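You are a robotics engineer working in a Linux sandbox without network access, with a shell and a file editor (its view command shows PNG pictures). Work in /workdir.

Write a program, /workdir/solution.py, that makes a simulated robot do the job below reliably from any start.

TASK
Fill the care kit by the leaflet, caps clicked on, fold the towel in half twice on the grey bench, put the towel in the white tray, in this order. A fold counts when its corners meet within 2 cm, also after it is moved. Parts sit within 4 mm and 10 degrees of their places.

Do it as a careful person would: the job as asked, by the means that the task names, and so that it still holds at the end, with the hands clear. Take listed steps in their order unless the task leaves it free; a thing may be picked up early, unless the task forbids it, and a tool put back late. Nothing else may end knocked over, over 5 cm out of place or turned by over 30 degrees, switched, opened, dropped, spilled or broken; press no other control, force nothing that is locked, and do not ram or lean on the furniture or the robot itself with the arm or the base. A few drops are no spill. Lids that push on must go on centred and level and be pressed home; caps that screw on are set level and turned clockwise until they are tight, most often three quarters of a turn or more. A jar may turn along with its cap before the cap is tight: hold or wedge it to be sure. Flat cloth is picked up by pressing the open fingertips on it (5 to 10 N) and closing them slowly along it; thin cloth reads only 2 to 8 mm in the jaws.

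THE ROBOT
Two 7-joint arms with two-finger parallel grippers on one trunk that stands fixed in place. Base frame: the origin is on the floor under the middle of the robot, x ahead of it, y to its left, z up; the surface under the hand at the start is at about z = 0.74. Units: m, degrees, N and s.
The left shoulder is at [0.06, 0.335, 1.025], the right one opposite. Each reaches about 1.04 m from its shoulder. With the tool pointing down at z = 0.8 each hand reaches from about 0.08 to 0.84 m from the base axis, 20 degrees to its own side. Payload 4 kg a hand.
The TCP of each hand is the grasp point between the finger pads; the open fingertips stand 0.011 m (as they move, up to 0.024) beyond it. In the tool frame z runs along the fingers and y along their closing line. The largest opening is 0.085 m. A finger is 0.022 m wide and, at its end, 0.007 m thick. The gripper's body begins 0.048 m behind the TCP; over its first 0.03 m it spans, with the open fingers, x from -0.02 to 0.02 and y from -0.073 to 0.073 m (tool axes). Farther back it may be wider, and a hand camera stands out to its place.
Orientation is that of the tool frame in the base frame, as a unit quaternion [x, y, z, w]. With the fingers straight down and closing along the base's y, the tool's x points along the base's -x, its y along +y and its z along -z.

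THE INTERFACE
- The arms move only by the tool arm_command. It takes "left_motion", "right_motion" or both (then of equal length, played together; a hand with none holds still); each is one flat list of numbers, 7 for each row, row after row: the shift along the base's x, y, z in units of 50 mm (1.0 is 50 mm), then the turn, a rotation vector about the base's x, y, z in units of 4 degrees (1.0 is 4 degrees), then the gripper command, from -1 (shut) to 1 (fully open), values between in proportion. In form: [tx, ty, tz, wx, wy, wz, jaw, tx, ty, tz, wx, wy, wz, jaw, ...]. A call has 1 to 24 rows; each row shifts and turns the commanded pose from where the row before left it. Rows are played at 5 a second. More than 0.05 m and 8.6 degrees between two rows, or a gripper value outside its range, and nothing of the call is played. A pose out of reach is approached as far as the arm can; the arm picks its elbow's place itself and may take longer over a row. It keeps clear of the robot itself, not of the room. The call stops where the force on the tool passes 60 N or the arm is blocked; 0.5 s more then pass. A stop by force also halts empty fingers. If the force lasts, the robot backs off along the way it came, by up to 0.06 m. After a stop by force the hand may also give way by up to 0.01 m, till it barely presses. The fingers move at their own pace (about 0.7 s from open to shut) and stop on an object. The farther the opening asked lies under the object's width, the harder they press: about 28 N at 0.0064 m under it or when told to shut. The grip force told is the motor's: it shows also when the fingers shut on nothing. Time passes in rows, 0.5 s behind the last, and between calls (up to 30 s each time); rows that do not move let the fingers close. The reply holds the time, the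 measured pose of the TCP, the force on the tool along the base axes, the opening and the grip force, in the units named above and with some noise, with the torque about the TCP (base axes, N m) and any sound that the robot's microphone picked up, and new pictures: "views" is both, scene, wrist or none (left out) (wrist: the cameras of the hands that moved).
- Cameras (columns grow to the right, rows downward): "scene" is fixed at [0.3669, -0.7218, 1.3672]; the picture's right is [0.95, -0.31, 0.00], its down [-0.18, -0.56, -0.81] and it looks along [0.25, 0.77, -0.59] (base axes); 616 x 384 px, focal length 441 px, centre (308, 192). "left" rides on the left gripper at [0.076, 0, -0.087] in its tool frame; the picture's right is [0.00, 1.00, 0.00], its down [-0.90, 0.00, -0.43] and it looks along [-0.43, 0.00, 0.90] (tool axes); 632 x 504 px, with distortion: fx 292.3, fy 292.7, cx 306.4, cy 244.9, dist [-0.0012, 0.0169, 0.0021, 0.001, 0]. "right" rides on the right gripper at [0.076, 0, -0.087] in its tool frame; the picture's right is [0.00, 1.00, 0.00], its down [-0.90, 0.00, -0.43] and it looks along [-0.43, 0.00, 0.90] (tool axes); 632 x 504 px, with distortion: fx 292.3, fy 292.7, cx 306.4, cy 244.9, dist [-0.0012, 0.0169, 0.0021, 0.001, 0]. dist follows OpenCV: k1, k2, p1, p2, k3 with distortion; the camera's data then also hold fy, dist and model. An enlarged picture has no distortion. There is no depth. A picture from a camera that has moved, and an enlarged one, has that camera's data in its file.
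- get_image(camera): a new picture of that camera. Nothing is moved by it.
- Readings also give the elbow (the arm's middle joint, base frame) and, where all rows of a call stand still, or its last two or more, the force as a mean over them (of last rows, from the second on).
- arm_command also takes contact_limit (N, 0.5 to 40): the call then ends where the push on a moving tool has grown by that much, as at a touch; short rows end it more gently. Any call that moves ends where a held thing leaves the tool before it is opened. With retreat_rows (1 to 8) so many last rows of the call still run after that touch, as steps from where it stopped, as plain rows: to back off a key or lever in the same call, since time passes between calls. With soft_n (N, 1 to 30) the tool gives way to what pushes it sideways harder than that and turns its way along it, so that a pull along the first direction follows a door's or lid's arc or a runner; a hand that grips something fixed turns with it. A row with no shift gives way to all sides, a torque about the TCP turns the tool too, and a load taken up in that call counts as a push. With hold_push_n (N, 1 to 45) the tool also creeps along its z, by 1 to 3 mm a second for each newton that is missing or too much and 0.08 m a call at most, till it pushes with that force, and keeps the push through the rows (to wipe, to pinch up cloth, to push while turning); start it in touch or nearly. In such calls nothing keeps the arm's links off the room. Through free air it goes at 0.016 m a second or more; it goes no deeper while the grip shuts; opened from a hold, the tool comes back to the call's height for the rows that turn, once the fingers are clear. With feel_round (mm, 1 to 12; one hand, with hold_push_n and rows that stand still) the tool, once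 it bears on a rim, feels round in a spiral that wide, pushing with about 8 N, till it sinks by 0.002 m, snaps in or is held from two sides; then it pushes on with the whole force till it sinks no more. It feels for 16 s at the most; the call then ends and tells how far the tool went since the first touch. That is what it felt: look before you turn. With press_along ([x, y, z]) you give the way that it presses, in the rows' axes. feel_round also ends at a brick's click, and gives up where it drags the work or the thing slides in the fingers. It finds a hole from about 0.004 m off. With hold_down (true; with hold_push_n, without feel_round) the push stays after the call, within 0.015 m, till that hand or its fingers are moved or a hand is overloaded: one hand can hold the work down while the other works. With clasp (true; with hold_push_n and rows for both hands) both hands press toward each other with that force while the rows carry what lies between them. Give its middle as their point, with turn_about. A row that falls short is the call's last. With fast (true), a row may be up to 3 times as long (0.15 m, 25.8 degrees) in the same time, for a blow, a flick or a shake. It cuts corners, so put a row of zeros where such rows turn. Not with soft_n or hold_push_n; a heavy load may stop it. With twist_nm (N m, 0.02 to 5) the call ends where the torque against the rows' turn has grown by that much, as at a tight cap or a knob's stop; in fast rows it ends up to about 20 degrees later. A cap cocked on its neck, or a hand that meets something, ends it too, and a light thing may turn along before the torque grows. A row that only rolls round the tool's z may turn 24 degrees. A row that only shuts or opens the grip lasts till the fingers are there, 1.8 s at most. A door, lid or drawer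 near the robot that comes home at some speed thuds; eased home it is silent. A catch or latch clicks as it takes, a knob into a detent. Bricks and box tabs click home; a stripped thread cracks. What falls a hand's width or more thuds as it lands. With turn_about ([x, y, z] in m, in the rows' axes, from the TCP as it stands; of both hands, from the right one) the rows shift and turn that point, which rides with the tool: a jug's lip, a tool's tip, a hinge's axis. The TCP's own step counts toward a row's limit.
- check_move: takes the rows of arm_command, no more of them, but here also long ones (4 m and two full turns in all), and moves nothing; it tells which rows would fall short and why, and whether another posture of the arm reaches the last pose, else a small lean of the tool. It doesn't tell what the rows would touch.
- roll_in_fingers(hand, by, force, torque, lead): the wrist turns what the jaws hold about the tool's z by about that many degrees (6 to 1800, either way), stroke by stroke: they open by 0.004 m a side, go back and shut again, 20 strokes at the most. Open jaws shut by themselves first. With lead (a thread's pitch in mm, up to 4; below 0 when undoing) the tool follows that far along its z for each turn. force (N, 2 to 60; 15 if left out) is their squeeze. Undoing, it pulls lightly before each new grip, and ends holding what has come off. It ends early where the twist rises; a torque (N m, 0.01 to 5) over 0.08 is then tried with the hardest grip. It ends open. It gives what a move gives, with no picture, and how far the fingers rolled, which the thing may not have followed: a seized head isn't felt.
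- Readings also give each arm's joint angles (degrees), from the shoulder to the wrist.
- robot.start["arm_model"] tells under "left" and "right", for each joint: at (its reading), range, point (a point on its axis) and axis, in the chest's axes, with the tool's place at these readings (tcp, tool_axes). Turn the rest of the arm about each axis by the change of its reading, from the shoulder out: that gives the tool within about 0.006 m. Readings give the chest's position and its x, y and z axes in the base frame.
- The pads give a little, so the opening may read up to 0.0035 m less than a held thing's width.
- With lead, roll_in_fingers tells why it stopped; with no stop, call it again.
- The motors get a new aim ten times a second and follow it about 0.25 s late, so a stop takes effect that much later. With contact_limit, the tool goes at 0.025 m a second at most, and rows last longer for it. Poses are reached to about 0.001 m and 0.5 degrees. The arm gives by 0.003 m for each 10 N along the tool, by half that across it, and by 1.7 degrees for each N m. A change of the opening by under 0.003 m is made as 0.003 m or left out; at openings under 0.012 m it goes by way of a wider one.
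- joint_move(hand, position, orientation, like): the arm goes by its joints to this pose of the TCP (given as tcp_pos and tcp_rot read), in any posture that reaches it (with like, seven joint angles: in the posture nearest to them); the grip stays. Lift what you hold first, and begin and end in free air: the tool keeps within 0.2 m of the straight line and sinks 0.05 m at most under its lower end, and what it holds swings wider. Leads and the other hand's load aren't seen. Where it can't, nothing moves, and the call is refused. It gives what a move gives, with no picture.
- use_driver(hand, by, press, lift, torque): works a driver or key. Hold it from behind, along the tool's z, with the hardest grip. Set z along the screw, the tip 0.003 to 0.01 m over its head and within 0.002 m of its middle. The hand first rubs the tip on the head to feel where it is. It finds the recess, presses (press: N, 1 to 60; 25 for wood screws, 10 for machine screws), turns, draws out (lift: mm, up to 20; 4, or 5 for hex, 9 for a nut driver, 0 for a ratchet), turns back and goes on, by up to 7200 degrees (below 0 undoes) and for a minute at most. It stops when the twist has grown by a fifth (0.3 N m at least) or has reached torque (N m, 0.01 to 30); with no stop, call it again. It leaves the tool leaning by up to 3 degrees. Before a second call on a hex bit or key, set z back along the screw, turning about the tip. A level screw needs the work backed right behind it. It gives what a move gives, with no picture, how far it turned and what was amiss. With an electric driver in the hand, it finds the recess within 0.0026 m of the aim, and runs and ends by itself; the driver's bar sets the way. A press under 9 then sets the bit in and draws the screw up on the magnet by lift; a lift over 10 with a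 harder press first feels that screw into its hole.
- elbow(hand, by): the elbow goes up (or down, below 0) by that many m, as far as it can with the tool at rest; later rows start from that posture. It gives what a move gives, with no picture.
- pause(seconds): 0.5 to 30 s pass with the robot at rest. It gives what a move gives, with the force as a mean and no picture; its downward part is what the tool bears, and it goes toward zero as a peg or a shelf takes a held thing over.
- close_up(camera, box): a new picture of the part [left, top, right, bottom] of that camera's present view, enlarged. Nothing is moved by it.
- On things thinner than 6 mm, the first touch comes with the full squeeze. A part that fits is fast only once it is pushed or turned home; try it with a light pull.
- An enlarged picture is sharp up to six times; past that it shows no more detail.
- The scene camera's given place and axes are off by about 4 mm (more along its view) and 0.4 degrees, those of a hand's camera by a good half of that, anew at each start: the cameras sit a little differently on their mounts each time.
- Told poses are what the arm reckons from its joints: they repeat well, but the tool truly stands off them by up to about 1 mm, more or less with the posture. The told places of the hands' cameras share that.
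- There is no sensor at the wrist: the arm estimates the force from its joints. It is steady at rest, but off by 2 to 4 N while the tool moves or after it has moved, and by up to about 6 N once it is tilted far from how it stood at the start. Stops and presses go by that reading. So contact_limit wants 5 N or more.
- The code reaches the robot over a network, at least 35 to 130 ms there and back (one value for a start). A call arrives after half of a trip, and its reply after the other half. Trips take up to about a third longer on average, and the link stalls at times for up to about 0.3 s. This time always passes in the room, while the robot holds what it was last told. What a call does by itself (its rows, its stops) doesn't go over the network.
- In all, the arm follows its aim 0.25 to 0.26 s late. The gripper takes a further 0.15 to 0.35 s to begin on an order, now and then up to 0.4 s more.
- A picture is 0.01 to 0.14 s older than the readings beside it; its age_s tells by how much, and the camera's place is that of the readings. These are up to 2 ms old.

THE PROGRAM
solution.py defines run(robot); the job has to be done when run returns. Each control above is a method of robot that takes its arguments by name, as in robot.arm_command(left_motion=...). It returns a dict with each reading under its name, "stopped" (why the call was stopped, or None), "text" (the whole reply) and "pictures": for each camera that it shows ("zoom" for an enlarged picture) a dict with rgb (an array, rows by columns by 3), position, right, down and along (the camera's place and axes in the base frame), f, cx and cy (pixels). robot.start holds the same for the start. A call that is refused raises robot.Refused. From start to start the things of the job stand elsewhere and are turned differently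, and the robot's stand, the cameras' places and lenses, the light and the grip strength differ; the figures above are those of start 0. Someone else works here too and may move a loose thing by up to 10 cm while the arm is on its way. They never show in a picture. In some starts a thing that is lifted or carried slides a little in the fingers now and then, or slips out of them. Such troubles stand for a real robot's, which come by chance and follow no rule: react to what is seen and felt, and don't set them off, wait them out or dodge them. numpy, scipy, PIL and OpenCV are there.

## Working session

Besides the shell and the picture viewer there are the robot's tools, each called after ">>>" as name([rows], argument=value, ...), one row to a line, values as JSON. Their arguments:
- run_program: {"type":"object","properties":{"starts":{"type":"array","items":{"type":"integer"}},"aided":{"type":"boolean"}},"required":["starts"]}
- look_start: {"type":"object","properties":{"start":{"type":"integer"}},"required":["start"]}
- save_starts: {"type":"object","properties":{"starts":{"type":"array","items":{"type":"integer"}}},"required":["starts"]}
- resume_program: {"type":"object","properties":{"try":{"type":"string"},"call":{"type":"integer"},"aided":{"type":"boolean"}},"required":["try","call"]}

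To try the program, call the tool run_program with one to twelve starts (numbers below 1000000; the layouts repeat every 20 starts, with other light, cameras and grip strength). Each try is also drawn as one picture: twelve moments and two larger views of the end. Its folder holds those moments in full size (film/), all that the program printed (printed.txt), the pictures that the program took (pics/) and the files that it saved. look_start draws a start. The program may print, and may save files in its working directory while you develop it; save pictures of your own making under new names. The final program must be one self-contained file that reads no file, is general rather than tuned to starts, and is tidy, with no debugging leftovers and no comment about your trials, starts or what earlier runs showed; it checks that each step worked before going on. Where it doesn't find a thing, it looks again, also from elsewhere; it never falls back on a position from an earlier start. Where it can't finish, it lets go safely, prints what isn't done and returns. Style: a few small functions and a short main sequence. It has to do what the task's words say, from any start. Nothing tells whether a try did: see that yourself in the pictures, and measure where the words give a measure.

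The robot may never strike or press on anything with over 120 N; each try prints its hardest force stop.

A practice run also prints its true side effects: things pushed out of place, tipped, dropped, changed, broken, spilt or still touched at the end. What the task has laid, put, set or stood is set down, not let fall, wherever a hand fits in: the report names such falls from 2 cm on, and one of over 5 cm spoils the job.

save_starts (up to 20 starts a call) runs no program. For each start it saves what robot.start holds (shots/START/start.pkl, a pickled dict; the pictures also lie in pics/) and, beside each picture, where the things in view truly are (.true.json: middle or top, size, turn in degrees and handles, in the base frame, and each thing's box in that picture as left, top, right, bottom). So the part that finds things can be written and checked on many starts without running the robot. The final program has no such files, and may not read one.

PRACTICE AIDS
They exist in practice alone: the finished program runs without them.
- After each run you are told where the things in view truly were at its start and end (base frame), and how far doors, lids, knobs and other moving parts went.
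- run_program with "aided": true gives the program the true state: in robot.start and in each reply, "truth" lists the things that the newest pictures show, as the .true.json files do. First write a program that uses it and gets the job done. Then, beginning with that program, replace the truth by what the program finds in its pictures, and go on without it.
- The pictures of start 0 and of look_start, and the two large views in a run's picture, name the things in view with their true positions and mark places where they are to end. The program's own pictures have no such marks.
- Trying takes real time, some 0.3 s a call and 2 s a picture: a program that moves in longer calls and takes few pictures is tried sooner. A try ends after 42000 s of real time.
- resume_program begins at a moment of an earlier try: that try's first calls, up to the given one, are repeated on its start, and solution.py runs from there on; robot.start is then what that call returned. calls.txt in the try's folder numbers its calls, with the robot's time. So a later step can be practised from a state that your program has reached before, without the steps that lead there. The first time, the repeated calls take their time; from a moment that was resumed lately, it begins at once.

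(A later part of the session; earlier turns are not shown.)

View /workdir/viz/a.png

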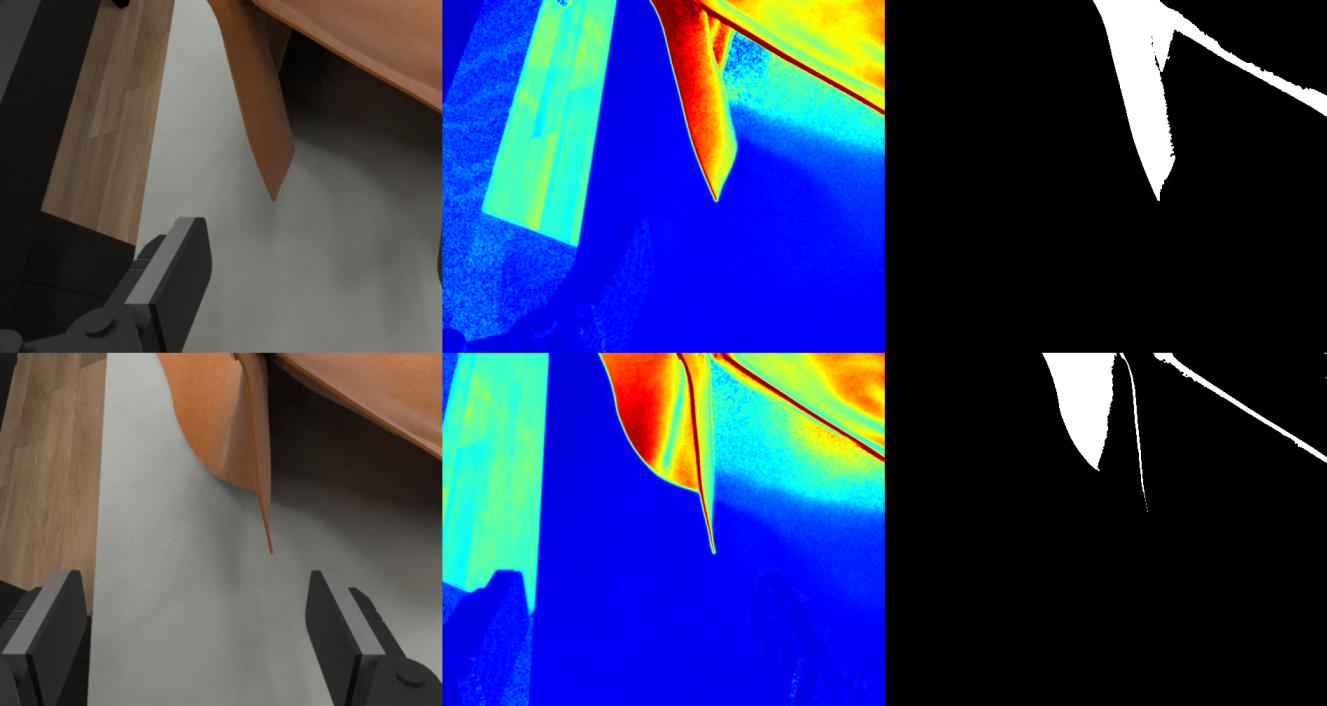

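```bash
cd /workdir; wc -l src/*.py; cat src/c_towel.py
```

```text
  383 src/a_base.py
  501 src/b_kit.py
  292 src/c_towel.py
  594 src/d_fold.py
   34 src/e_main.py
 1804 total


# ---------------------------------------------------------------- the towel

TOWEL_SIDE = 0.297
PLY = 0.0012
PRESS = 9.0
BITE = 0.044
OVERHANG = 0.027
TILT, FLAT = 45.0, 72.0
AHEAD, DEPTH = 0.028, 0.022
LIP = 0.003
FLAPS = {"clean": 0.07, "creased": 0.082, "missed": 0.092}
CLEAR_OF_EDGE = ((0.05, 0.09, 40), (0.065, 0.03, FLAT), (0.055, -0.04, 90))
WEDGE = ((0.001, -0.04, 100), (0.001, -0.024, 100), (0.008, -0.014, 100), (0.008, -0.006, 100), (0.0, 0.0, 100), (0.0, 0.001, FLAT))
PEEL = ((0.04, 0.0, 0.03, 40), (0.12, 0.0, 0.04, 0), (0.25, 0.0, 0.042, -35), (0.45, 0.005, 0.042, -40), (0.63, 0.01, 0.042, -40),
        (0.8, 0.015, 0.038, -40), (0.95, 0.015, 0.03, -40), (1.0, 0.015, 0.018, -40), (1.0, 0.0, 0.014, -40))
LIFT = ((0.0, 0.02, FLAT, 0), (0.1, 0.08, 45, 0), (0.35, 0.17, 12, 15), (0.6, 0.23, -4, 50), (1.0, 0.25, -10, 90))
LAY = ((1.0, 1.8, 1.0), (1.0, 1.0, 1.0), (0.7, 0.8, 0.85), (0.4, 0.58, 0.55), (0.15, 0.3, 0.2), (0.0, 0.0, 0.0))
OUT_OF_TRAY = (0.045, 0.01, 9.0)
EDGE_GRIPS = {1: (0.036, OVERHANG, 0.0), 2: (0.058, OVERHANG, 0.0), 4: (0.045, 0.037, -8.0)}
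STACK_GRIP = (0.024, 0.027)
THICKNESS = {1: (0.0008, 0.00225), 2: (0.0021, 0.006), 4: (0.0034, 0.008)}
BEND = False
X, Y = np.eye(2)


class Spoilt(Exception):
    """The towel is not held or does not lie as it should."""


def bench_edges(corner, camera):
    """The bench's front and left edges, from the corner where they meet; from outside, its side would confuse."""
    x, y = to_frame(corner, camera)
    run = np.linspace(0.01, 0.4, 60)
    return [(0, -s, BENCH_Z, 1, 0) for s in run[:60 if x > 0 else 1]] + [(s, 0, BENCH_Z, 0, -1) for s in run[:60 if y < 0 else 1]]


def find_bench(picture):
    """The bench's front left corner as a frame, or None."""
    plan = Plan((0.4, 0.3), 0.45, 0.004, BENCH_Z)
    pale = np.clip((plan.draw(picture, balanced(picture)[..., 2].copy()) - 0.55) / 0.25, 0, 1)
    clear = ndimage.minimum_filter(in_view(picture, project(picture, plan.points)), 7)
    front, left = [clear * sign * ndimage.gaussian_filter(pale, 1.0, order=order) for sign, order in ((1, (1, 0)), (-1, (0, 1)))]
    strength = np.minimum(ndimage.uniform_filter1d(front, 31, axis=1, origin=15), ndimage.uniform_filter1d(left, 31, axis=0, origin=-15))
    return np.r_[plan.place(np.unravel_index(strength.argmax(), strength.shape)), 0.0] if strength.max() > 0.1 else None


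def warmth(picture, white=None):
    rgb = balanced(picture, white)
    return np.log(rgb[..., 0] / rgb[..., 2])


def towel_mask(picture, white=None):
    """The orange patches of a picture with their paler sheen, but without the wooden floor."""
    warm = warmth(picture, white)
    core = cv2.erode((warm > 0.85).astype(np.uint8), np.ones((3, 3))) > 0
    mask = core.copy()
    for level in (0.7, 0.55, 0.42, 0.3):
        labels, count = ndimage.label(warm > level)
        sizes = np.bincount(labels.ravel())
        share = np.bincount(labels[mask], minlength=count + 1) / np.maximum(sizes, 1)
        share[0] = 0.0
        mask |= share[labels] > (0.2 if level > 0.6 else 0.65)
    return mask.astype(np.float32)


def lowest_point(picture, white, place, reach):
    """The pixel of the towel's lowest point in a picture, within reach of a place, or None."""
    scale = picture["f"] / np.linalg.norm(place - picture["position"])
    labels = ndimage.label(towel_mask(picture, white), np.ones((3, 3)))[0]
    pixels = np.argwhere((labels > 0) & (np.bincount(labels.ravel())[labels] > 300))[:, ::-1] + 0.5
    pixels = pixels[np.linalg.norm(pixels - project(picture, place), axis=1) < reach * scale]
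    if not len(pixels):
        return None
    return pixels[pixels[:, 1] > pixels[:, 1].max() - 0.001 * scale].mean(axis=0) + [0.0, 0.001 * scale]


def outline(plan, mask):
    """The outline of the largest patch, counter-clockwise, one point a millimetre, and its area."""
    contours, _ = cv2.findContours((mask > 0.5).astype(np.uint8), cv2.RETR_EXTERNAL, cv2.CHAIN_APPROX_NONE)
    if not contours:
        return None, 0.0
    points = plan.place(max(contours, key=cv2.contourArea)[:, 0, ::-1])
    area = 0.5 * np.sum(points[:, 0] * np.roll(points[:, 1], -1) - points[:, 1] * np.roll(points[:, 0], -1))
    points = ndimage.gaussian_filter1d(points[::1 if area > 0 else -1], 1.5, axis=0, mode="wrap")
    points = np.vstack([points, points[:1]])
    run = np.r_[0, np.cumsum(np.linalg.norm(np.diff(points, axis=0), axis=1))]
    even = np.arange(0, max(run[-1], 0.002), 0.001)
    return np.stack([np.interp(even, run, points[:, k]) for k in (0, 1)], axis=1), abs(area)


def line_through(points):
    """A point and the direction of the best line, and the points' scatter about it."""
    middle = points.mean(axis=0)
    direction = np.linalg.svd(points - middle, full_matrices=False)[2][0]
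    direction *= np.sign(direction @ (points[-1] - points[0])) or 1.0
    return middle, direction, np.std((points - middle) @ across(direction))


def crossing(p, u, q, v):
    return p + u * ((q - p) @ across(v)) / (u @ across(v))


class Tip:
    """A convex bend of the outline, with how much it looks like a corner of the towel."""

    def __init__(self, points, index):
        self.index = index
        before = line_through(stretch_of(points, index - 45, 40))
        after = line_through(stretch_of(points, index + 6, 40))
        self.angle = 180.0 - wrap(bearing(after[1]) - bearing(before[1]))
        self.inward = unit(across(before[1]) + across(after[1]))
        self.place = points[index]
        self.quality = 0.0
        if 50 < self.angle < 135:
            apex = crossing(*before[:2], *after[:2])
            gap = np.linalg.norm(apex - points[index])
            self.quality = np.exp(-0.5 * (((self.angle - 90) / 14) ** 2 + (max(gap - 0.003, 0) / 0.004) ** 2
                                          + (max(before[2], after[2]) / 0.0015) ** 2))
            if gap < 0.006:
                self.place = apex


def tips(points):
    if points is None or len(points) < 100:
        return []
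    ahead, behind = np.roll(points, -16, axis=0) - points, points - np.roll(points, 16, axis=0)
    turn = np.degrees(np.arctan2(behind[:, 0] * ahead[:, 1] - behind[:, 1] * ahead[:, 0], (ahead * behind).sum(axis=1)))
    peaks = (turn == ndimage.maximum_filter1d(turn, 31, mode="wrap")) & (turn > 28)
    return [Tip(points, int(i)) for i in np.flatnonzero(peaks)]


def tip_near(points, place, inward, reach):
    """The outermost tip of an outline near a place, or None."""
    found = [t for t in tips(points) if t.inward @ inward > 0.7 and np.linalg.norm(t.place - place) < reach]
    print("   corner", [((t.place * 1000).round().tolist(), round(t.angle), round(float(t.quality), 2)) for t in found])
    return min(found, key=lambda t: t.place @ inward, default=None)


def stretch_of(points, first, count):
    """So many points of the outline from the first on, backward if the count is negative."""
    return points.take(range(first, first + count, np.sign(count)), axis=0, mode="wrap")


def bulge(points):
    """How far a stretch of the outline strays from its chord."""
    return np.abs((points - points[0]) @ across(unit(points[-1] - points[0]))).max()


def near_corners(points, found):
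    """The near left and near right corners, if a whole edge runs between them and the right side edge is straight; else None."""
    for right in found:
        if 68 < right.angle < 100 and right.quality > 0.3 and abs(bearing(right.inward) - 45) < 30 \
                and bulge(stretch_of(points, right.index, 110)) < 0.008:
            for left in found:
                run, span = (right.index - left.index) % len(points), np.linalg.norm(left.place - right.place)
                if 0.272 < span < 0.31 and run < 325 and 60 < left.angle < 115 and bulge(stretch_of(points, left.index, run)) < 0.03:
                    return [Corner(h, t.place, wrap(bearing(t.inward) + SIDE[h] * 45)) for h, t in zip(HANDS, (left, right))]
    return None


def outermost(points, corner, reach):
    """The point of the outline that lies farthest out at a corner, within reach of it, and how much of the corner is missing there."""
    axes = np.array([corner.point(1, 0), corner.point(0, 1)]) - corner.place
    near = [] if points is None else points[np.linalg.norm(points - corner.place, axis=1) < reach]
    if not len(near):
        raise Spoilt("a corner is not where it should be")
    place = near[(near @ axes.sum(axis=0)).argmin()]
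    local = (points - place) @ axes.T
    edges = [local[(np.abs(local[:, k] - 0.055) < 0.025) & (local[:, 1 - k] < 0.02), 1 - k] for k in (0, 1)]
    return place, -0.707 * sum(np.median(edge) for edge in edges if len(edge))


def grips(points, found, combed):
    """Pairs of tips to lift the towel by, each with its worth; from the first to the second the towel is on the left.
    A whole edge is best. A corner and a point of one of its edges bring a whole edge out; once the towel is combed,
    its nearest tip is a corner. A heap is taken by its longest, sharpest lobes."""
    middle, area = points.mean(axis=0), cv2.contourArea(points.astype(np.float32))
    for a in found:
        for b in found:
            run, span = (b.index - a.index) % len(points), np.linalg.norm(b.place - a.place)
            if 0.25 < span < 0.325 and run < 350 and bulge(stretch_of(points, a.index, run)) < 0.025 and area > 0.05 \
                    and max(abs(a.angle - 90), abs(b.angle - 90)) < 28 and max(a.quality, b.quality) > 0.3:
                yield 3 + a.quality + b.quality - abs(span - TOWEL_SIDE) / 0.04, a, b
            elif 0.08 < span and run < len(points) / 2:
                lobes = sum(min(np.linalg.norm(t.place - middle), 0.13) - max(t.angle, 45) / 1000 for t in (a, b))
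                yield 10 * lobes - 5 * span - 0.6, a, b
        trailing = combed and a.angle < 115 and a.place[0] < points[:, 0].min() + 0.005
        for way in (1, -1) * int(trailing or a.quality > 0.35):
            arm = next((n for n in range(60, 260, 5) if bulge(stretch_of(points, a.index, way * n)) > 0.004 + 3e-5 * n), 260)
            if arm > 125 or trailing:
                b = Tip(points, (a.index + way * np.clip(arm - 20, 115, 210)) % len(points))
                b.inward, b.quality = 0.707 * across(way * unit(b.place - a.place)), 0.0
                yield (1 + 0.5 * max(a.quality, trailing) + arm / 400 + 0.15 * (b.place[1] > a.place[1]), *(a, b)[::way])


def ranked(points, found, combed):
    """The grips with their worth, the best first. The near edge, which was combed last, is the likeliest to be clean."""
    options = []
    for worth, a, b in grips(points, found, combed):
        for grip in (Grip(a, b, 1.0), Grip(b, a, -1.0)):
            _, angle, _, inward = grip.line()
            options += [(worth + 0.3 * inward[0] * (worth > 1) - 0.02 * abs(angle - 90) / 90, grip)] * int(abs(angle - 90) < 115)
    return sorted(options, key=lambda option: -option[0])


def quad(points):
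    """The outline's outermost points toward its four corners: near left, near right, far left, far right."""
    turn = cv2.minAreaRect((points * 1000).astype(np.float32))[2]
    ahead = heading((turn + 45) % 90 - 45)
    return np.array([points[np.argmax(points @ (x * ahead + y * across(ahead)))] for x in (-1, 1) for y in (1, -1)])


def neat(points, area, length):
    """Whether an outline is that of the towel folded to half its side by this length, with nothing standing out."""
    sides = np.sort(cv2.minAreaRect((points * 1000).astype(np.float32))[1]) / 1000 if area > 0.01 else np.zeros(2)
    print("   neat", (sides * 1000).round().tolist(), round(area, 4), round(area / max(sides.prod(), 1e-6), 3))
    return (np.abs(sides - [TOWEL_SIDE / 2, length] - 0.008) < 0.022).all() and area > 0.82 * sides.prod()


def touch_pose(xy, up, yaw, lean, opening):
    """The pose with the lowest edge of the fingertips up above the bench at xy."""
    p = pose(at_height(xy, BENCH_Z + up), yaw, lean, opening)
    return changed(p, 0.009 * np.sin(np.radians(np.linalg.norm(lean))) * UP - finger_length(opening) * rotation(p).apply(UP))


def level_pose(hand, xy, up, yaw, opening=0.0, lean=(0.0, 0.0)):
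    """The touch pose, leant further as the arm's reach needs; open fingertips stay level."""
    away = unit(xy - SHOULDER[hand][:2])
    p = within_reach(hand, touch_pose(xy, up, yaw, lean, opening), heading(yaw) * np.sign(heading(yaw) @ away) if opening else away)
    return touch_pose(xy, up, yaw, p[4:6], opening)


def pad_pose(corner, layers):
    """The left hand with its open fingertips just inside a near left corner of so many layers: one behind the other,
    or, to turn the folded towel, on both sides of its diagonal."""
    if layers == 4:
        return level_pose("left", corner.point(0.068, 0.074), layers * PLY, 135 + corner.angle, OPEN)
    p = touch_pose(corner.point(0.06, 0.047), layers * PLY, 270 + corner.angle, (0.0, 0.0), OPEN)
    return within_reach("left", p, heading(corner.angle))


def fingertip(p, side=0.0):
    """The point between the fingertips or, with a side, the end of that pad."""
    return p[:3] + rotation(p).apply([0.0, side * p[6] / 2, finger_length(p[6])])


def opened(p, opening, side=0.0):
    """The pose with another opening in which that fingertip keeps its place."""
    new = changed(p, opening=opening)
    return changed(new, fingertip(p, side) - fingertip(new, side))


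def face_pose(hand, xy, up, angle, opening=0.0, tilt=TILT, roll=0.0, back=0.0):
    """The hand at its own side of the towel, whose side edges run at angle, with the fingers leant inward
    by tilt and backward by back. The end of the lower pad is up above the bench at xy."""
    p = pose(UP, 180 + angle + SIDE[hand] * roll, tilt * heading(angle - SIDE[hand] * 90) - back * heading(angle), opening)
    return changed(p, at_height(xy, BENCH_Z + up) - fingertip(p, -SIDE[hand]))


def eased(hand, poses_of):
    """The poses that poses_of gives for the least backward lean at which the arm is at ease in them all."""
    options = map(poses_of, sorted(range(-20, 40), key=abs))
    return next((poses for poses in options if all(at_ease(hand, p) for p in poses)), poses_of(0))


def easy_face_pose(hand, xy, up, angle, tilt=TILT, roll=0.0, back=0.0):
    return eased(hand, lambda more: [face_pose(hand, xy, up, angle, 0.0, tilt, roll, back + more)])[0]


class Corner:
    """A near corner of the towel on a hand's side."""

    def __init__(self, hand, place, angle):
        self.hand, self.place, self.angle = hand, place, angle

    def point(self, ahead, inward):
        return self.place + ahead * heading(self.angle) + inward * heading(self.angle - SIDE[self.hand] * 90)


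class Grip:
    """A tip for each hand. The towel lies to the right of the line from the right hand to the left one, if the way is 1."""
    inset = {"left": 0.026, "right": 0.026}

    def __init__(self, left, right, way):
        self.ends, self.way = {"left": left, "right": right}, way

    def line(self):
        """Centre, angle and span of two pinches just inside the tips, and the direction into the towel."""
        left, right = [t.place + self.inset[h] * t.inward for h, t in self.ends.items()]
        return (left + right) / 2, 90 + wrap(bearing(left - right) - 90), np.linalg.norm(left - right), -self.way * across(unit(left - right))
```

```bash
cd /workdir; sed -n 1,420p src/d_fold.py
```

```text
class Pinches:
    """Both hands upright on a line of the towel. The line's angle is the bearing from the right hand to the left."""
    length = TOWEL_SIDE - BITE

    def __init__(self, centre, angle, span, end_centre):
        self.span, self.turn, self.room = span, {}, 0.155
        for hand in HANDS:
            ends = [(a, easy_yaw(hand, self.point(hand, c, a))) for c, a in ((centre, angle), (end_centre, 90))]
            twist = {turn: max(abs(a + turn - easy) for a, easy in ends) for turn in range(-360, 541, 180)}
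            outward = [turn for turn in twist if (turn % 360 == 180) == (hand == "left") and twist[turn] < 140]
            turn = min(outward or twist, key=twist.get)
            self.turn[hand] = min([turn + skew for skew in (0, 15, -15, 30, -30, 45, -45)], key=lambda t: max(
                18, np.linalg.norm(level_pose(hand, self.point(hand, centre, angle), 0.0, angle + t, BITE)[4:6])))
            self.room = self.room if outward else 0.22

    def point(self, hand, centre, angle):
        return centre + SIDE[hand] * self.span / 2 * heading(angle)

    def poses(self, centre, angle, up, opening=0.0, tilt=(0.0, 0.0)):
        """The hands lean apart as they need room."""
        apart = np.clip((self.room - self.span) * 160, 0, 18)
        return {h: level_pose(h, self.point(h, centre, angle), up, angle + turn, opening,
                              tilt - SIDE[h] * apart * heading(angle + turn) * np.sign(heading(turn)[0]))
                for h, turn in self.turn.items()}

    def hanging(self, x, y, up):
        return self.poses(np.array([x, y - 0.4 * max(0.26 - self.span, 0.0)]), 90, up, tilt=X * np.clip((x - 0.26) * 200, -20, 0))


class Faces:
    """Both hands on the corners of an edge, which they hold from the sides by its faces."""
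    length = TOWEL_SIDE - AHEAD
    span = TOWEL_SIDE - 2 * DEPTH - 0.012

    def poses(self, centre, angle, up, turned):
        """The hands roll, so that the towel leaves them ahead (turned 0), downward (1) or backward (2)."""
        tilt = TILT + np.interp(turned, [0.0, 1.0, 1.5], [0, 10, -5])
        return {h: easy_face_pose(h, centre + SIDE[h] * self.span / 2 * heading(angle), up, angle - 90, tilt, 80 * turned, 8 * turned)
                for h in HANDS}

    def hanging(self, x, y, up):
        return self.poses(np.array([x, y]), 90, up, 1.0)

    def flat(self, centre):
        return self.poses(centre + 0.118 * X, 90, 0.018, 1.4)


def drawn_back(p, way, rise, upright):
    """The leant hand with its fingertips drawn back level and raised, and leant less by upright degrees."""
    new = np.r_[p[:4], p[4:6] - upright * unit(p[4:6]), p[6]]
    return changed(new, fingertip(p) + at_height(-way * unit(p[4:6]), rise) - fingertip(new))


def laying_way(centre, angle, upright=0.0):
    """Poses of the right hand, which holds the folded towel by its corners, from over a place till it lies there.
    They allow for the little that it turns and lags behind."""
    centre, angle = from_frame(np.r_[centre, angle], [0.005, -0.007]), angle - 6
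    diagonal = heading(angle + 45)
    end = Corner("right", centre - 0.1 * diagonal, angle).point(*STACK_GRIP)
    return [easy_face_pose("right", end + 0.158 * along * diagonal, 0.017 + 0.147 * rise, angle + 45 * turned,
                           48 - 3 * turned - upright * (0.3 + 0.7 * turned), 90 * turned) for along, rise, turned in LAY]


class Towel:
    def __init__(self, arms):
        self.arms = arms
        self.front = self.left = self.spot = None
        self.creased_near = self.missed = False

    # ------------------------------------------------------------ looking

    def view(self, target, distance, yaw, lean=9.0, off_axis=16.5, outward=None, **others):
        """The left hand's picture of a place on the bench."""
        p = within_reach("left", view_pose("left", at_height(target, BENCH_Z), distance, yaw, lean, off_axis), outward)
        self.arms.move({"left": p, **others}, step=0.05, rest=1, views="wrist")
        return self.arms.seen("left")

    def survey_bench(self):
        """Measure the bench's front and left edges, and the left camera's mounting."""
        for target, yaw in (((0.42, 0.28), 270), ((0.35, 0.25), 180), ((0.45, 0.5), 270), ((0.45, 0.1), 270)):
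            pictures = [self.view(target, 0.52, yaw)]
            guess = find_bench(pictures[0])
            if guess is None:
                continue
            pictures += [self.view(guess[:2] + place, 0.26, yaw, 0, 20, X)
                         for place, yaw in (((0.14, -0.05), 270), ((0.07, -0.1), 180), ((0.14, -0.06), 90))]
            corner, mount, share = fit_edges(bench_edges, [dict(p, rgb=p["rgb"][..., 2:].repeat(3, axis=2)) for p in pictures],
                                             guess, np.zeros(6), 0.012)
            print("bench", corner.round(4).tolist(), (mount * 1000).round(1), round(share, 2))
            if share > 0.6:
                self.arms.mount["left"] = mount
                self.front, self.left = from_frame(corner, [0.0, -0.15])[0], from_frame(corner, [0.12, 0.0])[1]
                self.spot = np.array([np.clip(0.36, self.front + 0.035, self.front + 0.085) + TOWEL_SIDE / 2, self.left - 0.17])
                return
        raise Failed("the bench's edges were not found")

    def park(self, y):
        """The right hand's waiting pose. A twisted arm is brought there at once, from far enough back to swing clear of the leaflet."""
        arms, p = self.arms, pose([0.48, y, BENCH_Z + 0.28], 205)
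        if arms.twisted("right"):
            here = arms.pose["right"]
            back = changed(here, [min(0.4 - here[0], 0.0), -0.04, 0.0], z=max(here[2], BENCH_Z + 0.23), opening=OPEN)
            arms.go("right", within_reach("right", back), step=0.05)
            arms.untwist("right", p)
        return p

    def shape(self, picture, centre, half):
        """Outline and area of the towel round a place. Beyond the bench's edges, the floor is of a warm colour too."""
        plan = Plan(centre, half, 0.001, BENCH_Z + 0.003)
        on_bench = (plan.points[..., 0] > self.front + 0.003) & (plan.points[..., 1] < self.left - 0.003)
        return outline(plan, plan.draw(picture, warmth(picture)) > np.where(on_bench, 0.45, 0.85))

    def shape_below(self, place, distance=0.24):
        """The towel's outline and area round a place, seen from straight above."""
        yaw = 90 if self.arms.pose["left"][3] < 150 else 270
        points, area = self.shape(self.view(place, distance, yaw, 0, 20, X), place, 0.17)
        self.note("find")
        if area < 0.002:
            raise Spoilt("the towel is not where it should be")
        return points, area

    def look(self, centre, room=0.0):
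        """Outline and area of the towel, seen from above."""
        yaw = min((180, 270), key=lambda y: abs(y - self.arms.pose["left"][3]))
        picture = self.view(centre, 0.45, yaw, right=self.park(min(centre[1] - 0.38, -0.25) - room))
        self.arms.untwist("right")
        return self.shape(picture, centre, 0.35)

    def locate(self):
        """The towel's outline and area from right above it. It is looked for where it is laid out, then round about."""
        for place in self.spot + [(0.0, -0.02), (0.0, -0.25), (0.2, 0.0), (-0.15, 0.0)]:
            points, area = self.look(place)
            if area > 0.004:
                middle = points.mean(axis=0)
                return self.look(middle) if np.linalg.norm(middle - place) > 0.08 else (points, area)
        raise Failed("the towel was not found on the bench")

    def find(self, corner, reach):
        """The corner as it is seen from straight above."""
        tip = tip_near(self.shape_below(corner.point(0.02, 0.02))[0], corner.place, heading(corner.angle - SIDE[corner.hand] * 45), reach)
        if tip is None:
            raise Spoilt("a corner is not where it should be")
        return Corner(corner.hand, tip.place, wrap(bearing(tip.inward) + SIDE[corner.hand] * 45))

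    # ------------------------------------------------------------ handling cloth

    def sweep(self, poses, opening, sides):
        """Work the fingers slowly to an opening while one fingertip of each hand keeps its place."""
        paths, steps = {}, int(max(abs(opening - p[6]) for p in poses.values()) / 0.007) + 1
        for h, p in poses.items():
            gaps = p[6] + np.clip(np.arange(-1, steps + 2) / steps, 0, 1) * (opening - p[6])
            sway = 0.0006 * rotation(p).apply([1.0, 0.0, 0.0])
            paths[h] = [changed(opened(p, gaps[k], sides[h]), sway * (k % 2), opening=gaps[k + 1]) for k in range(steps + 2)]
        if self.arms.play(paths):
            self.arms.move({h: path[-1] for h, path in paths.items()}, rest=2)

    def press(self, poses, force):
        """Set the fingertips down. Returns the poses in which they press with that force."""
        arms = self.arms
        arms.move({h: changed(p, 0.025 * UP) for h, p in poses.items()}, step=0.025, rest=2)
        free = {h: arms.force(h)[2] for h in poses}
        poses = {h: changed(p, -(0.001 + 0.0003 * force) * UP) for h, p in poses.items()}
        arms.move({h: changed(p, 0.012 * UP) for h, p in poses.items()}, poses, step=0.02, rest=2)
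        return {h: changed(p, np.clip((arms.force(h)[2] - free[h] - force) * 0.0003, -0.003, 0.006) * UP) for h, p in poses.items()}

    def glide(self, *goals, speed=0.02, rest=0, **options):
        """Move through the goals with a gentle start and stop, so that the towel does not swing."""
        hands = list(goals[0])
        nodes = np.array([[self.arms.pose[h] for h in hands]] + [[goal[h] for h in hands] for goal in goals])
        spans = np.abs(np.diff(nodes, axis=0))
        cost = np.maximum(np.linalg.norm(spans[..., :3], axis=-1) / speed,
                          (spans[..., 3] + np.linalg.norm(spans[..., 4:6], axis=-1)) / 8).max(axis=1)
        run = np.r_[0, np.cumsum(cost + 1e-6)]
        pace = np.r_[np.convolve(np.ones(int(np.ceil(run[-1]))), np.ones(4) / 4), np.zeros(rest)]
        reached = np.cumsum(pace) / pace.sum() * run[-1]
        return self.arms.play({h: [np.array([np.interp(r, run, column) for column in nodes[:, k].T]) for r in reached]
                               for k, h in enumerate(hands)}, **options)

    def gripping(self, hand):
        return self.arms.pose[hand][6] == 0.0 and self.arms.width(hand) > 0.0005

    def feels(self, hand, layers):
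        """Whether what the fingers hold is as thick as so many layers."""
        return THICKNESS[layers][0] < self.arms.width(hand) < THICKNESS[layers][1]

    def carry(self, *goals, **options):
        """Glide with the towel in every hand that moves."""
        why = self.glide(*goals, **options)
        if why or not all(map(self.gripping, goals[0])):
            raise Spoilt(why or "the towel is not in the fingers")

    def let_go(self, hands, opening):
        """Open the fingers, draw them back and go up."""
        arms = self.arms
        arms.move({h: changed(arms.pose[h], opening=opening) for h in hands}, rest=1)
        back = {h: within_reach(h, changed(arms.pose[h], -0.05 * rotation(arms.pose[h]).apply(UP))) for h in hands}
        arms.move(back, {h: within_reach(h, changed(p, 0.05 * UP)) for h, p in back.items()}, step=0.025)

    def withdraw(self, uppers, way=0.035, rise=0.003, upright=0.0):
        """Lift the upper fingers, which are on these sides, and draw the lower ones out from under the towel."""
        arms = self.arms
        self.sweep({h: arms.pose[h] for h in uppers}, 0.018, {h: -side for h, side in uppers.items()})
        back = {h: within_reach(h, drawn_back(arms.pose[h], way, rise, upright)) for h in uppers}
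        arms.move(back, step=0.012)
        arms.move({h: within_reach(h, changed(p, 0.08 * UP)) for h, p in back.items()}, rest=1)
        self.note("off")

    def put_down(self):
        """Let go of the towel, in the middle of the free part of the bench if the hands hold it up, and go up."""
        arms = self.arms
        shut = [h for h in HANDS if arms.pose[h][6] == 0.0]
        ends = [fingertip(arms.pose[h]) for h in shut if self.gripping(h)]
        if any(end[2] > BENCH_Z + 0.04 for end in ends):
            middle = np.mean(ends, axis=0)
            shift = at_height(self.spot - middle[:2], 0.0)
            self.glide(*[{h: within_reach(h, changed(arms.pose[h], step)) for h in shut} for step in (
                0.04 * UP, shift - 0.06 * np.r_[X, 0.0] + 0.04 * UP, shift + np.r_[0.06 * X, BENCH_Z + 0.05 - middle[2]])], speed=0.03)
        if shut:
            self.let_go(shut, 0.05)

    def push(self, stops, force):
        """Set the left hand's open fingertips on the towel and take it through the stops, each a dict of poses by hand."""
        arms, start = self.arms, stops[0]["left"]
        arms.go("left", changed(start, 0.1 * UP), step=0.05)
        arms.untwist("left")
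        sunk = self.press({"left": start}, force)["left"][:3] - start[:3]
        self.glide(*[dict(stop, left=changed(stop["left"], sunk)) for stop in stops], speed=0.015)
        arms.go("left", changed(stops[-1]["left"], 0.02 * UP), changed(stops[-1]["left"], 0.08 * UP), step=0.03)
        self.note("slid")

    def at_edge(self, x, out, up, opening, tilt=FLAT):
        """The left hand, held nearly flat, with the end of its lower pad so far out from the bench's left edge."""
        return face_pose("left", np.array([x, self.left + out]), up, 0.0, opening, tilt)

    def take_left(self, place, layers):
        """Wedge the left hand's lower finger under what droops over the left edge beside a corner's place, and shut.
        If what it gets is not as thick as so many layers, it lets go again. Returns whether it holds them."""
        arms, x = self.arms, place[0] + EDGE_GRIPS[layers][0]
        clear = [self.at_edge(x, out, up, 0.078, tilt) for out, up, tilt in CLEAR_OF_EDGE]
        arms.go("left", *clear, step=0.04)
        arms.go("left", *[self.at_edge(x, LIP + out, up, 0.078, tilt) for out, up, tilt in WEDGE], step=0.012, rest=1)
        self.note("under")
        self.sweep({"left": arms.pose["left"]}, 0.0, {"left": -1.0})
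        arms.go("left", arms.pose["left"], rest=1)
        self.note("gripped")
        if self.feels("left", layers):
            return True
        self.sweep({"left": arms.pose["left"]}, 0.03, {"left": -1.0})
        arms.go("left", *clear[::-1], step=0.025)
        return False

    def pulls(self, corner, layers, follow=None):
        """Pull a corner of so many layers out over the bench's left edge and yield its place; if that is not enough, do it
        again. A right hand that holds the towel follows by the pose that follow gives. The folded towel is measured by
        its inner side, for it slides off if it is pulled too far."""
        ahead, out, angle = EDGE_GRIPS[layers]
        farthest = SHOULDER["left"][0] + np.sqrt(0.634 ** 2 - (self.left + 0.05) ** 2) - ahead
        end = Corner("left", np.array([min(max(corner.place[0], 0.31, self.front + 0.05), farthest), self.left + out]), angle)
        for _ in range(3):
            stops = [{"left": pad_pose(c, layers)} for c in (corner, end)]
            if follow:
                stops[0]["right"], stops[1]["right"] = self.arms.pose["right"], follow(end)
            self.push(stops, 6.0)
            points = self.shape_below(end.point(0.02, 0.075 if layers == 4 else 0.035), 0.3 if layers == 4 else 0.24)[0]
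            x = (points[np.abs(points[:, 1] - self.left + 0.012) < 0.012, 0] - (out + 0.024) * heading(angle)[1]).min(initial=end.place[0])
            beside = points[np.abs(points[:, 0] - x - 0.035) < 0.035, 1]
            y = beside.min(initial=9.0) + TOWEL_SIDE / 2 + 0.011 if layers == 4 else beside.max(initial=-9.0)
            print("   edge", round(x - end.place[0], 3), "overhang", round(y - self.left, 3), round(beside.max(initial=-9.0) - self.left, 3))
            if abs(y - self.left) > 0.08 or abs(x - end.place[0]) > 0.05:
                break
            if (-0.016 if layers == 4 else -0.025) < y - end.place[1] < 0.013:
                yield np.array([x, end.place[1]])
            corner = Corner("left", np.array([x, y + 0.006]), angle)
        raise Spoilt("the left hand did not get the towel's edge")

    def hanging_tip(self, views, place):
        """The corner that hangs free near a place, as the right hand sees it from these views, or None."""
        arms, pictures, pixels = self.arms, [], []
        for view in views:
            arms.go("right", view, step=0.025, rest=2, views="wrist")
            self.note("flank")
            wide = arms.seen("right")
            pictures.append(arms.close_up("right", wide, place, 0.07))
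            pixels.append(lowest_point(pictures[-1], bench_colour(wide), place, 0.062))
        if any(pixel is None for pixel in pixels):
            return None
        tip, miss = triangulate(pictures, pixels, place)
        print("   flank", ((tip - place) * 1000).round().tolist(), round(miss * 1000, 1))
        self.note("tip", tip)
        return tip if miss < 0.004 and np.linalg.norm(tip - place) < 0.055 and tip[2] > BENCH_Z + 0.01 else None

    def take_right(self, corner):
        """The left hand pinches the right side edge up, and the right hand shuts on the corner that then hangs free.
        If that fails, the edge is set down again; the next try leaves a flap of another length."""
        arms, yaw = self.arms, 270 + corner.angle
        flap = FLAPS["missed" if self.missed else "creased" if self.creased_near else "clean"]
        pinch = touch_pose(corner.point(flap + BITE / 2, 0.028), PLY, yaw, (0.0, 0.0), BITE)
        lifted = touch_pose(corner.point(flap - 0.005, 0.028), 0.06 + flap / 2, yaw, -35 * heading(corner.angle + 90), 0.0)

        def round_tip(tip, *shifts):
            def poses(back):
                p = face_pose("right", tip, 0.0, corner.angle, 0.0, 55, np.interp(tip[2] - lifted[2], [-0.04, -0.015], [-65, -10]), back)
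                return [changed(p, tip + rotation(p).apply(np.add([AHEAD, 0.0, DEPTH], shift)) - fingertip(p), opening=0.07) for shift in shifts]
            return eased("right", poses)

        low = at_height(corner.point(flap - 0.04, -0.017), BENCH_Z + 0.035)
        wait, *views = round_tip(low, (0.03, 0.0, -0.13), (-0.01, 0.025, -0.07), (-0.01, -0.025, -0.07))
        arms.move({"left": changed(pinch, 0.08 * UP), "right": wait}, step=0.05)
        self.sweep(self.press({"left": pinch}, PRESS), 0.0, {"left": -1.0})
        pinched = arms.pose["left"]
        self.carry({"left": lifted})
        tip = self.hanging_tip(views, low + [-0.005, -0.003, 0.033])
        if tip is not None:
            before, grip = round_tip(tip, (0.0, 0.0, -0.05), (0.0, 0.0, 0.0))
            arms.go("right", before, grip, step=0.015, rest=1, contact_limit=15)
            arms.go("right", changed(grip, opening=0.0), rest=1)
            self.note("rightgrip")
        self.missed = not (self.missed or self.feels("right", 1))
        if not self.feels("right", 1):
            arms.go("right", changed(arms.pose["right"], opening=0.07), wait, step=0.025)
            self.carry({"left": changed(pinched, 0.012 * UP)})
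            raise Spoilt("the right hand did not get the corner")
        self.let_go(["left"], 0.04)
        self.carry({"right": easy_face_pose("right", corner.point(AHEAD - 0.01, DEPTH + 0.01), 0.022, corner.angle)})

    # ------------------------------------------------------------ spreading

    def raised(self, hold, centre, angle):
        """The way up from two pinches to where the towel hangs free."""
        top = np.array([self.front + 0.08, self.spot[1]])
        return [hold.poses(centre + share * (top - centre), angle + share * (90 - angle), up)
                for share, up in ((0.3, 0.16), (0.65, 0.26))] + [hold.hanging(*top, hold.length + 0.047)]

    def approach(self, hold, centre, angle):
        """The way to just above two pinches."""
        poses = hold.poses(centre, angle, 0.1, BITE)
        return {h: within_reach(h, changed(p, at_height(0.03 * SIDE[h] * heading(angle), 0.08))) for h, p in poses.items()}, poses

    def choose_grip(self, options, skip):
        """The best pair of tips that the hands can take and lay out, after skipping so many."""
        usable = []
        for worth, grip in options[:12]:
            centre, angle, span, _ = grip.line()
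            hold = Pinches(centre, angle, span, self.spot)
            ok = self.arms.reaches(*self.approach(hold, centre, angle), hold.poses(centre, angle, 0.0, BITE), *self.raised(hold, centre, angle))
            print("option", round(worth, 2), (centre * 1000).round().tolist(), round(angle), round(span, 3), hold.turn, ok)
            usable += [(grip, hold)] * ok
            if len(usable) > skip:
                break
        if not usable:
            raise Failed("the towel shows no edge that the hands can take")
        return usable[-1]

    def comb(self, hold, flat=False):
        """Pull the hanging towel taut between the hands, and draw it onto the bench over the front edge, if flat then all of it."""
        arms, y, top = self.arms, self.spot[1], hold.length + 0.047
        self.note("lifted")
        before = hold.span - np.linalg.norm(fingertip(arms.pose["left"]) - fingertip(arms.pose["right"]))
        hold.span += 0.12
        arms.move(hold.hanging(self.front + 0.08, y, top), step=0.005, contact_limit=5)
        hold.span = before + np.linalg.norm(fingertip(arms.pose["left"]) - fingertip(arms.pose["right"])) - 0.005
        print("span", round(hold.span, 3))
        self.carry(hold.hanging(self.front + 0.06, y, top))
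        end = hold.flat(self.spot) if flat else hold.hanging(self.spot[0] - TOWEL_SIDE / 2 + hold.length - 0.015, y, 0.055)
        self.carry(*[hold.hanging(self.front + x, y, up) for x, up in ((-0.035, top - 0.02), (-0.035, top - 0.11), (0.12, 0.09))], end, rest=1)
        self.note("drawn")

    def lay_out(self, grip, hold):
        """Pinch the towel up by two tips, comb it and let go. The inner fingers keep their place as they shut."""
        arms = self.arms
        above, near = self.approach(hold, *grip.line()[:2])
        arms.move(above, step=0.05)
        for hand in HANDS:
            arms.untwist(hand)
        arms.move(near, step=0.05, rest=2, views="wrist")
        grip.ends = {h: t.quality > 0.1 and tip_near(self.shape(arms.seen(h), t.place, 0.16)[0], t.place, t.inward, 0.015) or t
                     for h, t in grip.ends.items()}
        centre, angle, hold.span, inward = grip.line()
        poses = self.press(hold.poses(centre, angle, PLY / 2, BITE, inward * np.degrees(PLY / BITE)), PRESS)
        self.note("pressed")
        self.sweep(poses, 0.0, {h: np.round(rotation(p).apply([0.0, 1.0, 0.0])[:2] @ inward * 0.7) for h, p in poses.items()})
        self.note("shut")
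        hold.span -= 0.008
        self.carry(hold.poses(centre + inward * BITE / 2, angle, 0.04), speed=0.02)
        self.carry(*self.raised(hold, centre, angle), speed=0.04)
        self.creased_near = False
        self.comb(hold)
        self.glide(hold.hanging(arms.pose["left"][0] + 0.02, self.spot[1], 0.005), rest=1)
        self.let_go(HANDS, 0.06)

    def spread(self):
        """Lay the towel out till its near corners are clean. Returns them."""
        best, stalled, combed = 0.0, 0, False
        for _ in range(4):
            points, area = self.locate()
            self.note(f"look area {area:.4f}")
            best, stalled = max(best, area), 0 if area > best + 0.003 or area > 0.078 else stalled + 1
            found = [t for t in tips(points) if t.place[0] > self.front + 0.003 and t.place[1] < self.left - 0.003]
            print([((t.place * 1000).round().tolist(), round(t.angle), round(float(t.quality), 2)) for t in found if t.angle < 125])
            corners = near_corners(points, found)
            if corners and area > 0.052:
                return corners
            try:
                self.lay_out(*self.choose_grip(ranked(points, found, combed), stalled // 2 % 2))
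                combed = True
            except Spoilt as trouble:
                print("SPOILT", trouble)
                self.put_down()
                combed = False
        raise Failed("the towel could not be spread out")

    # ------------------------------------------------------------ folding

    def take_edge(self, left, right):
        """Take the near corners by their faces, the right one first, and lift the towel."""
        arms, hold = self.arms, Faces()
        self.take_right(self.find(right, 0.03))
        self.note("right off")
```

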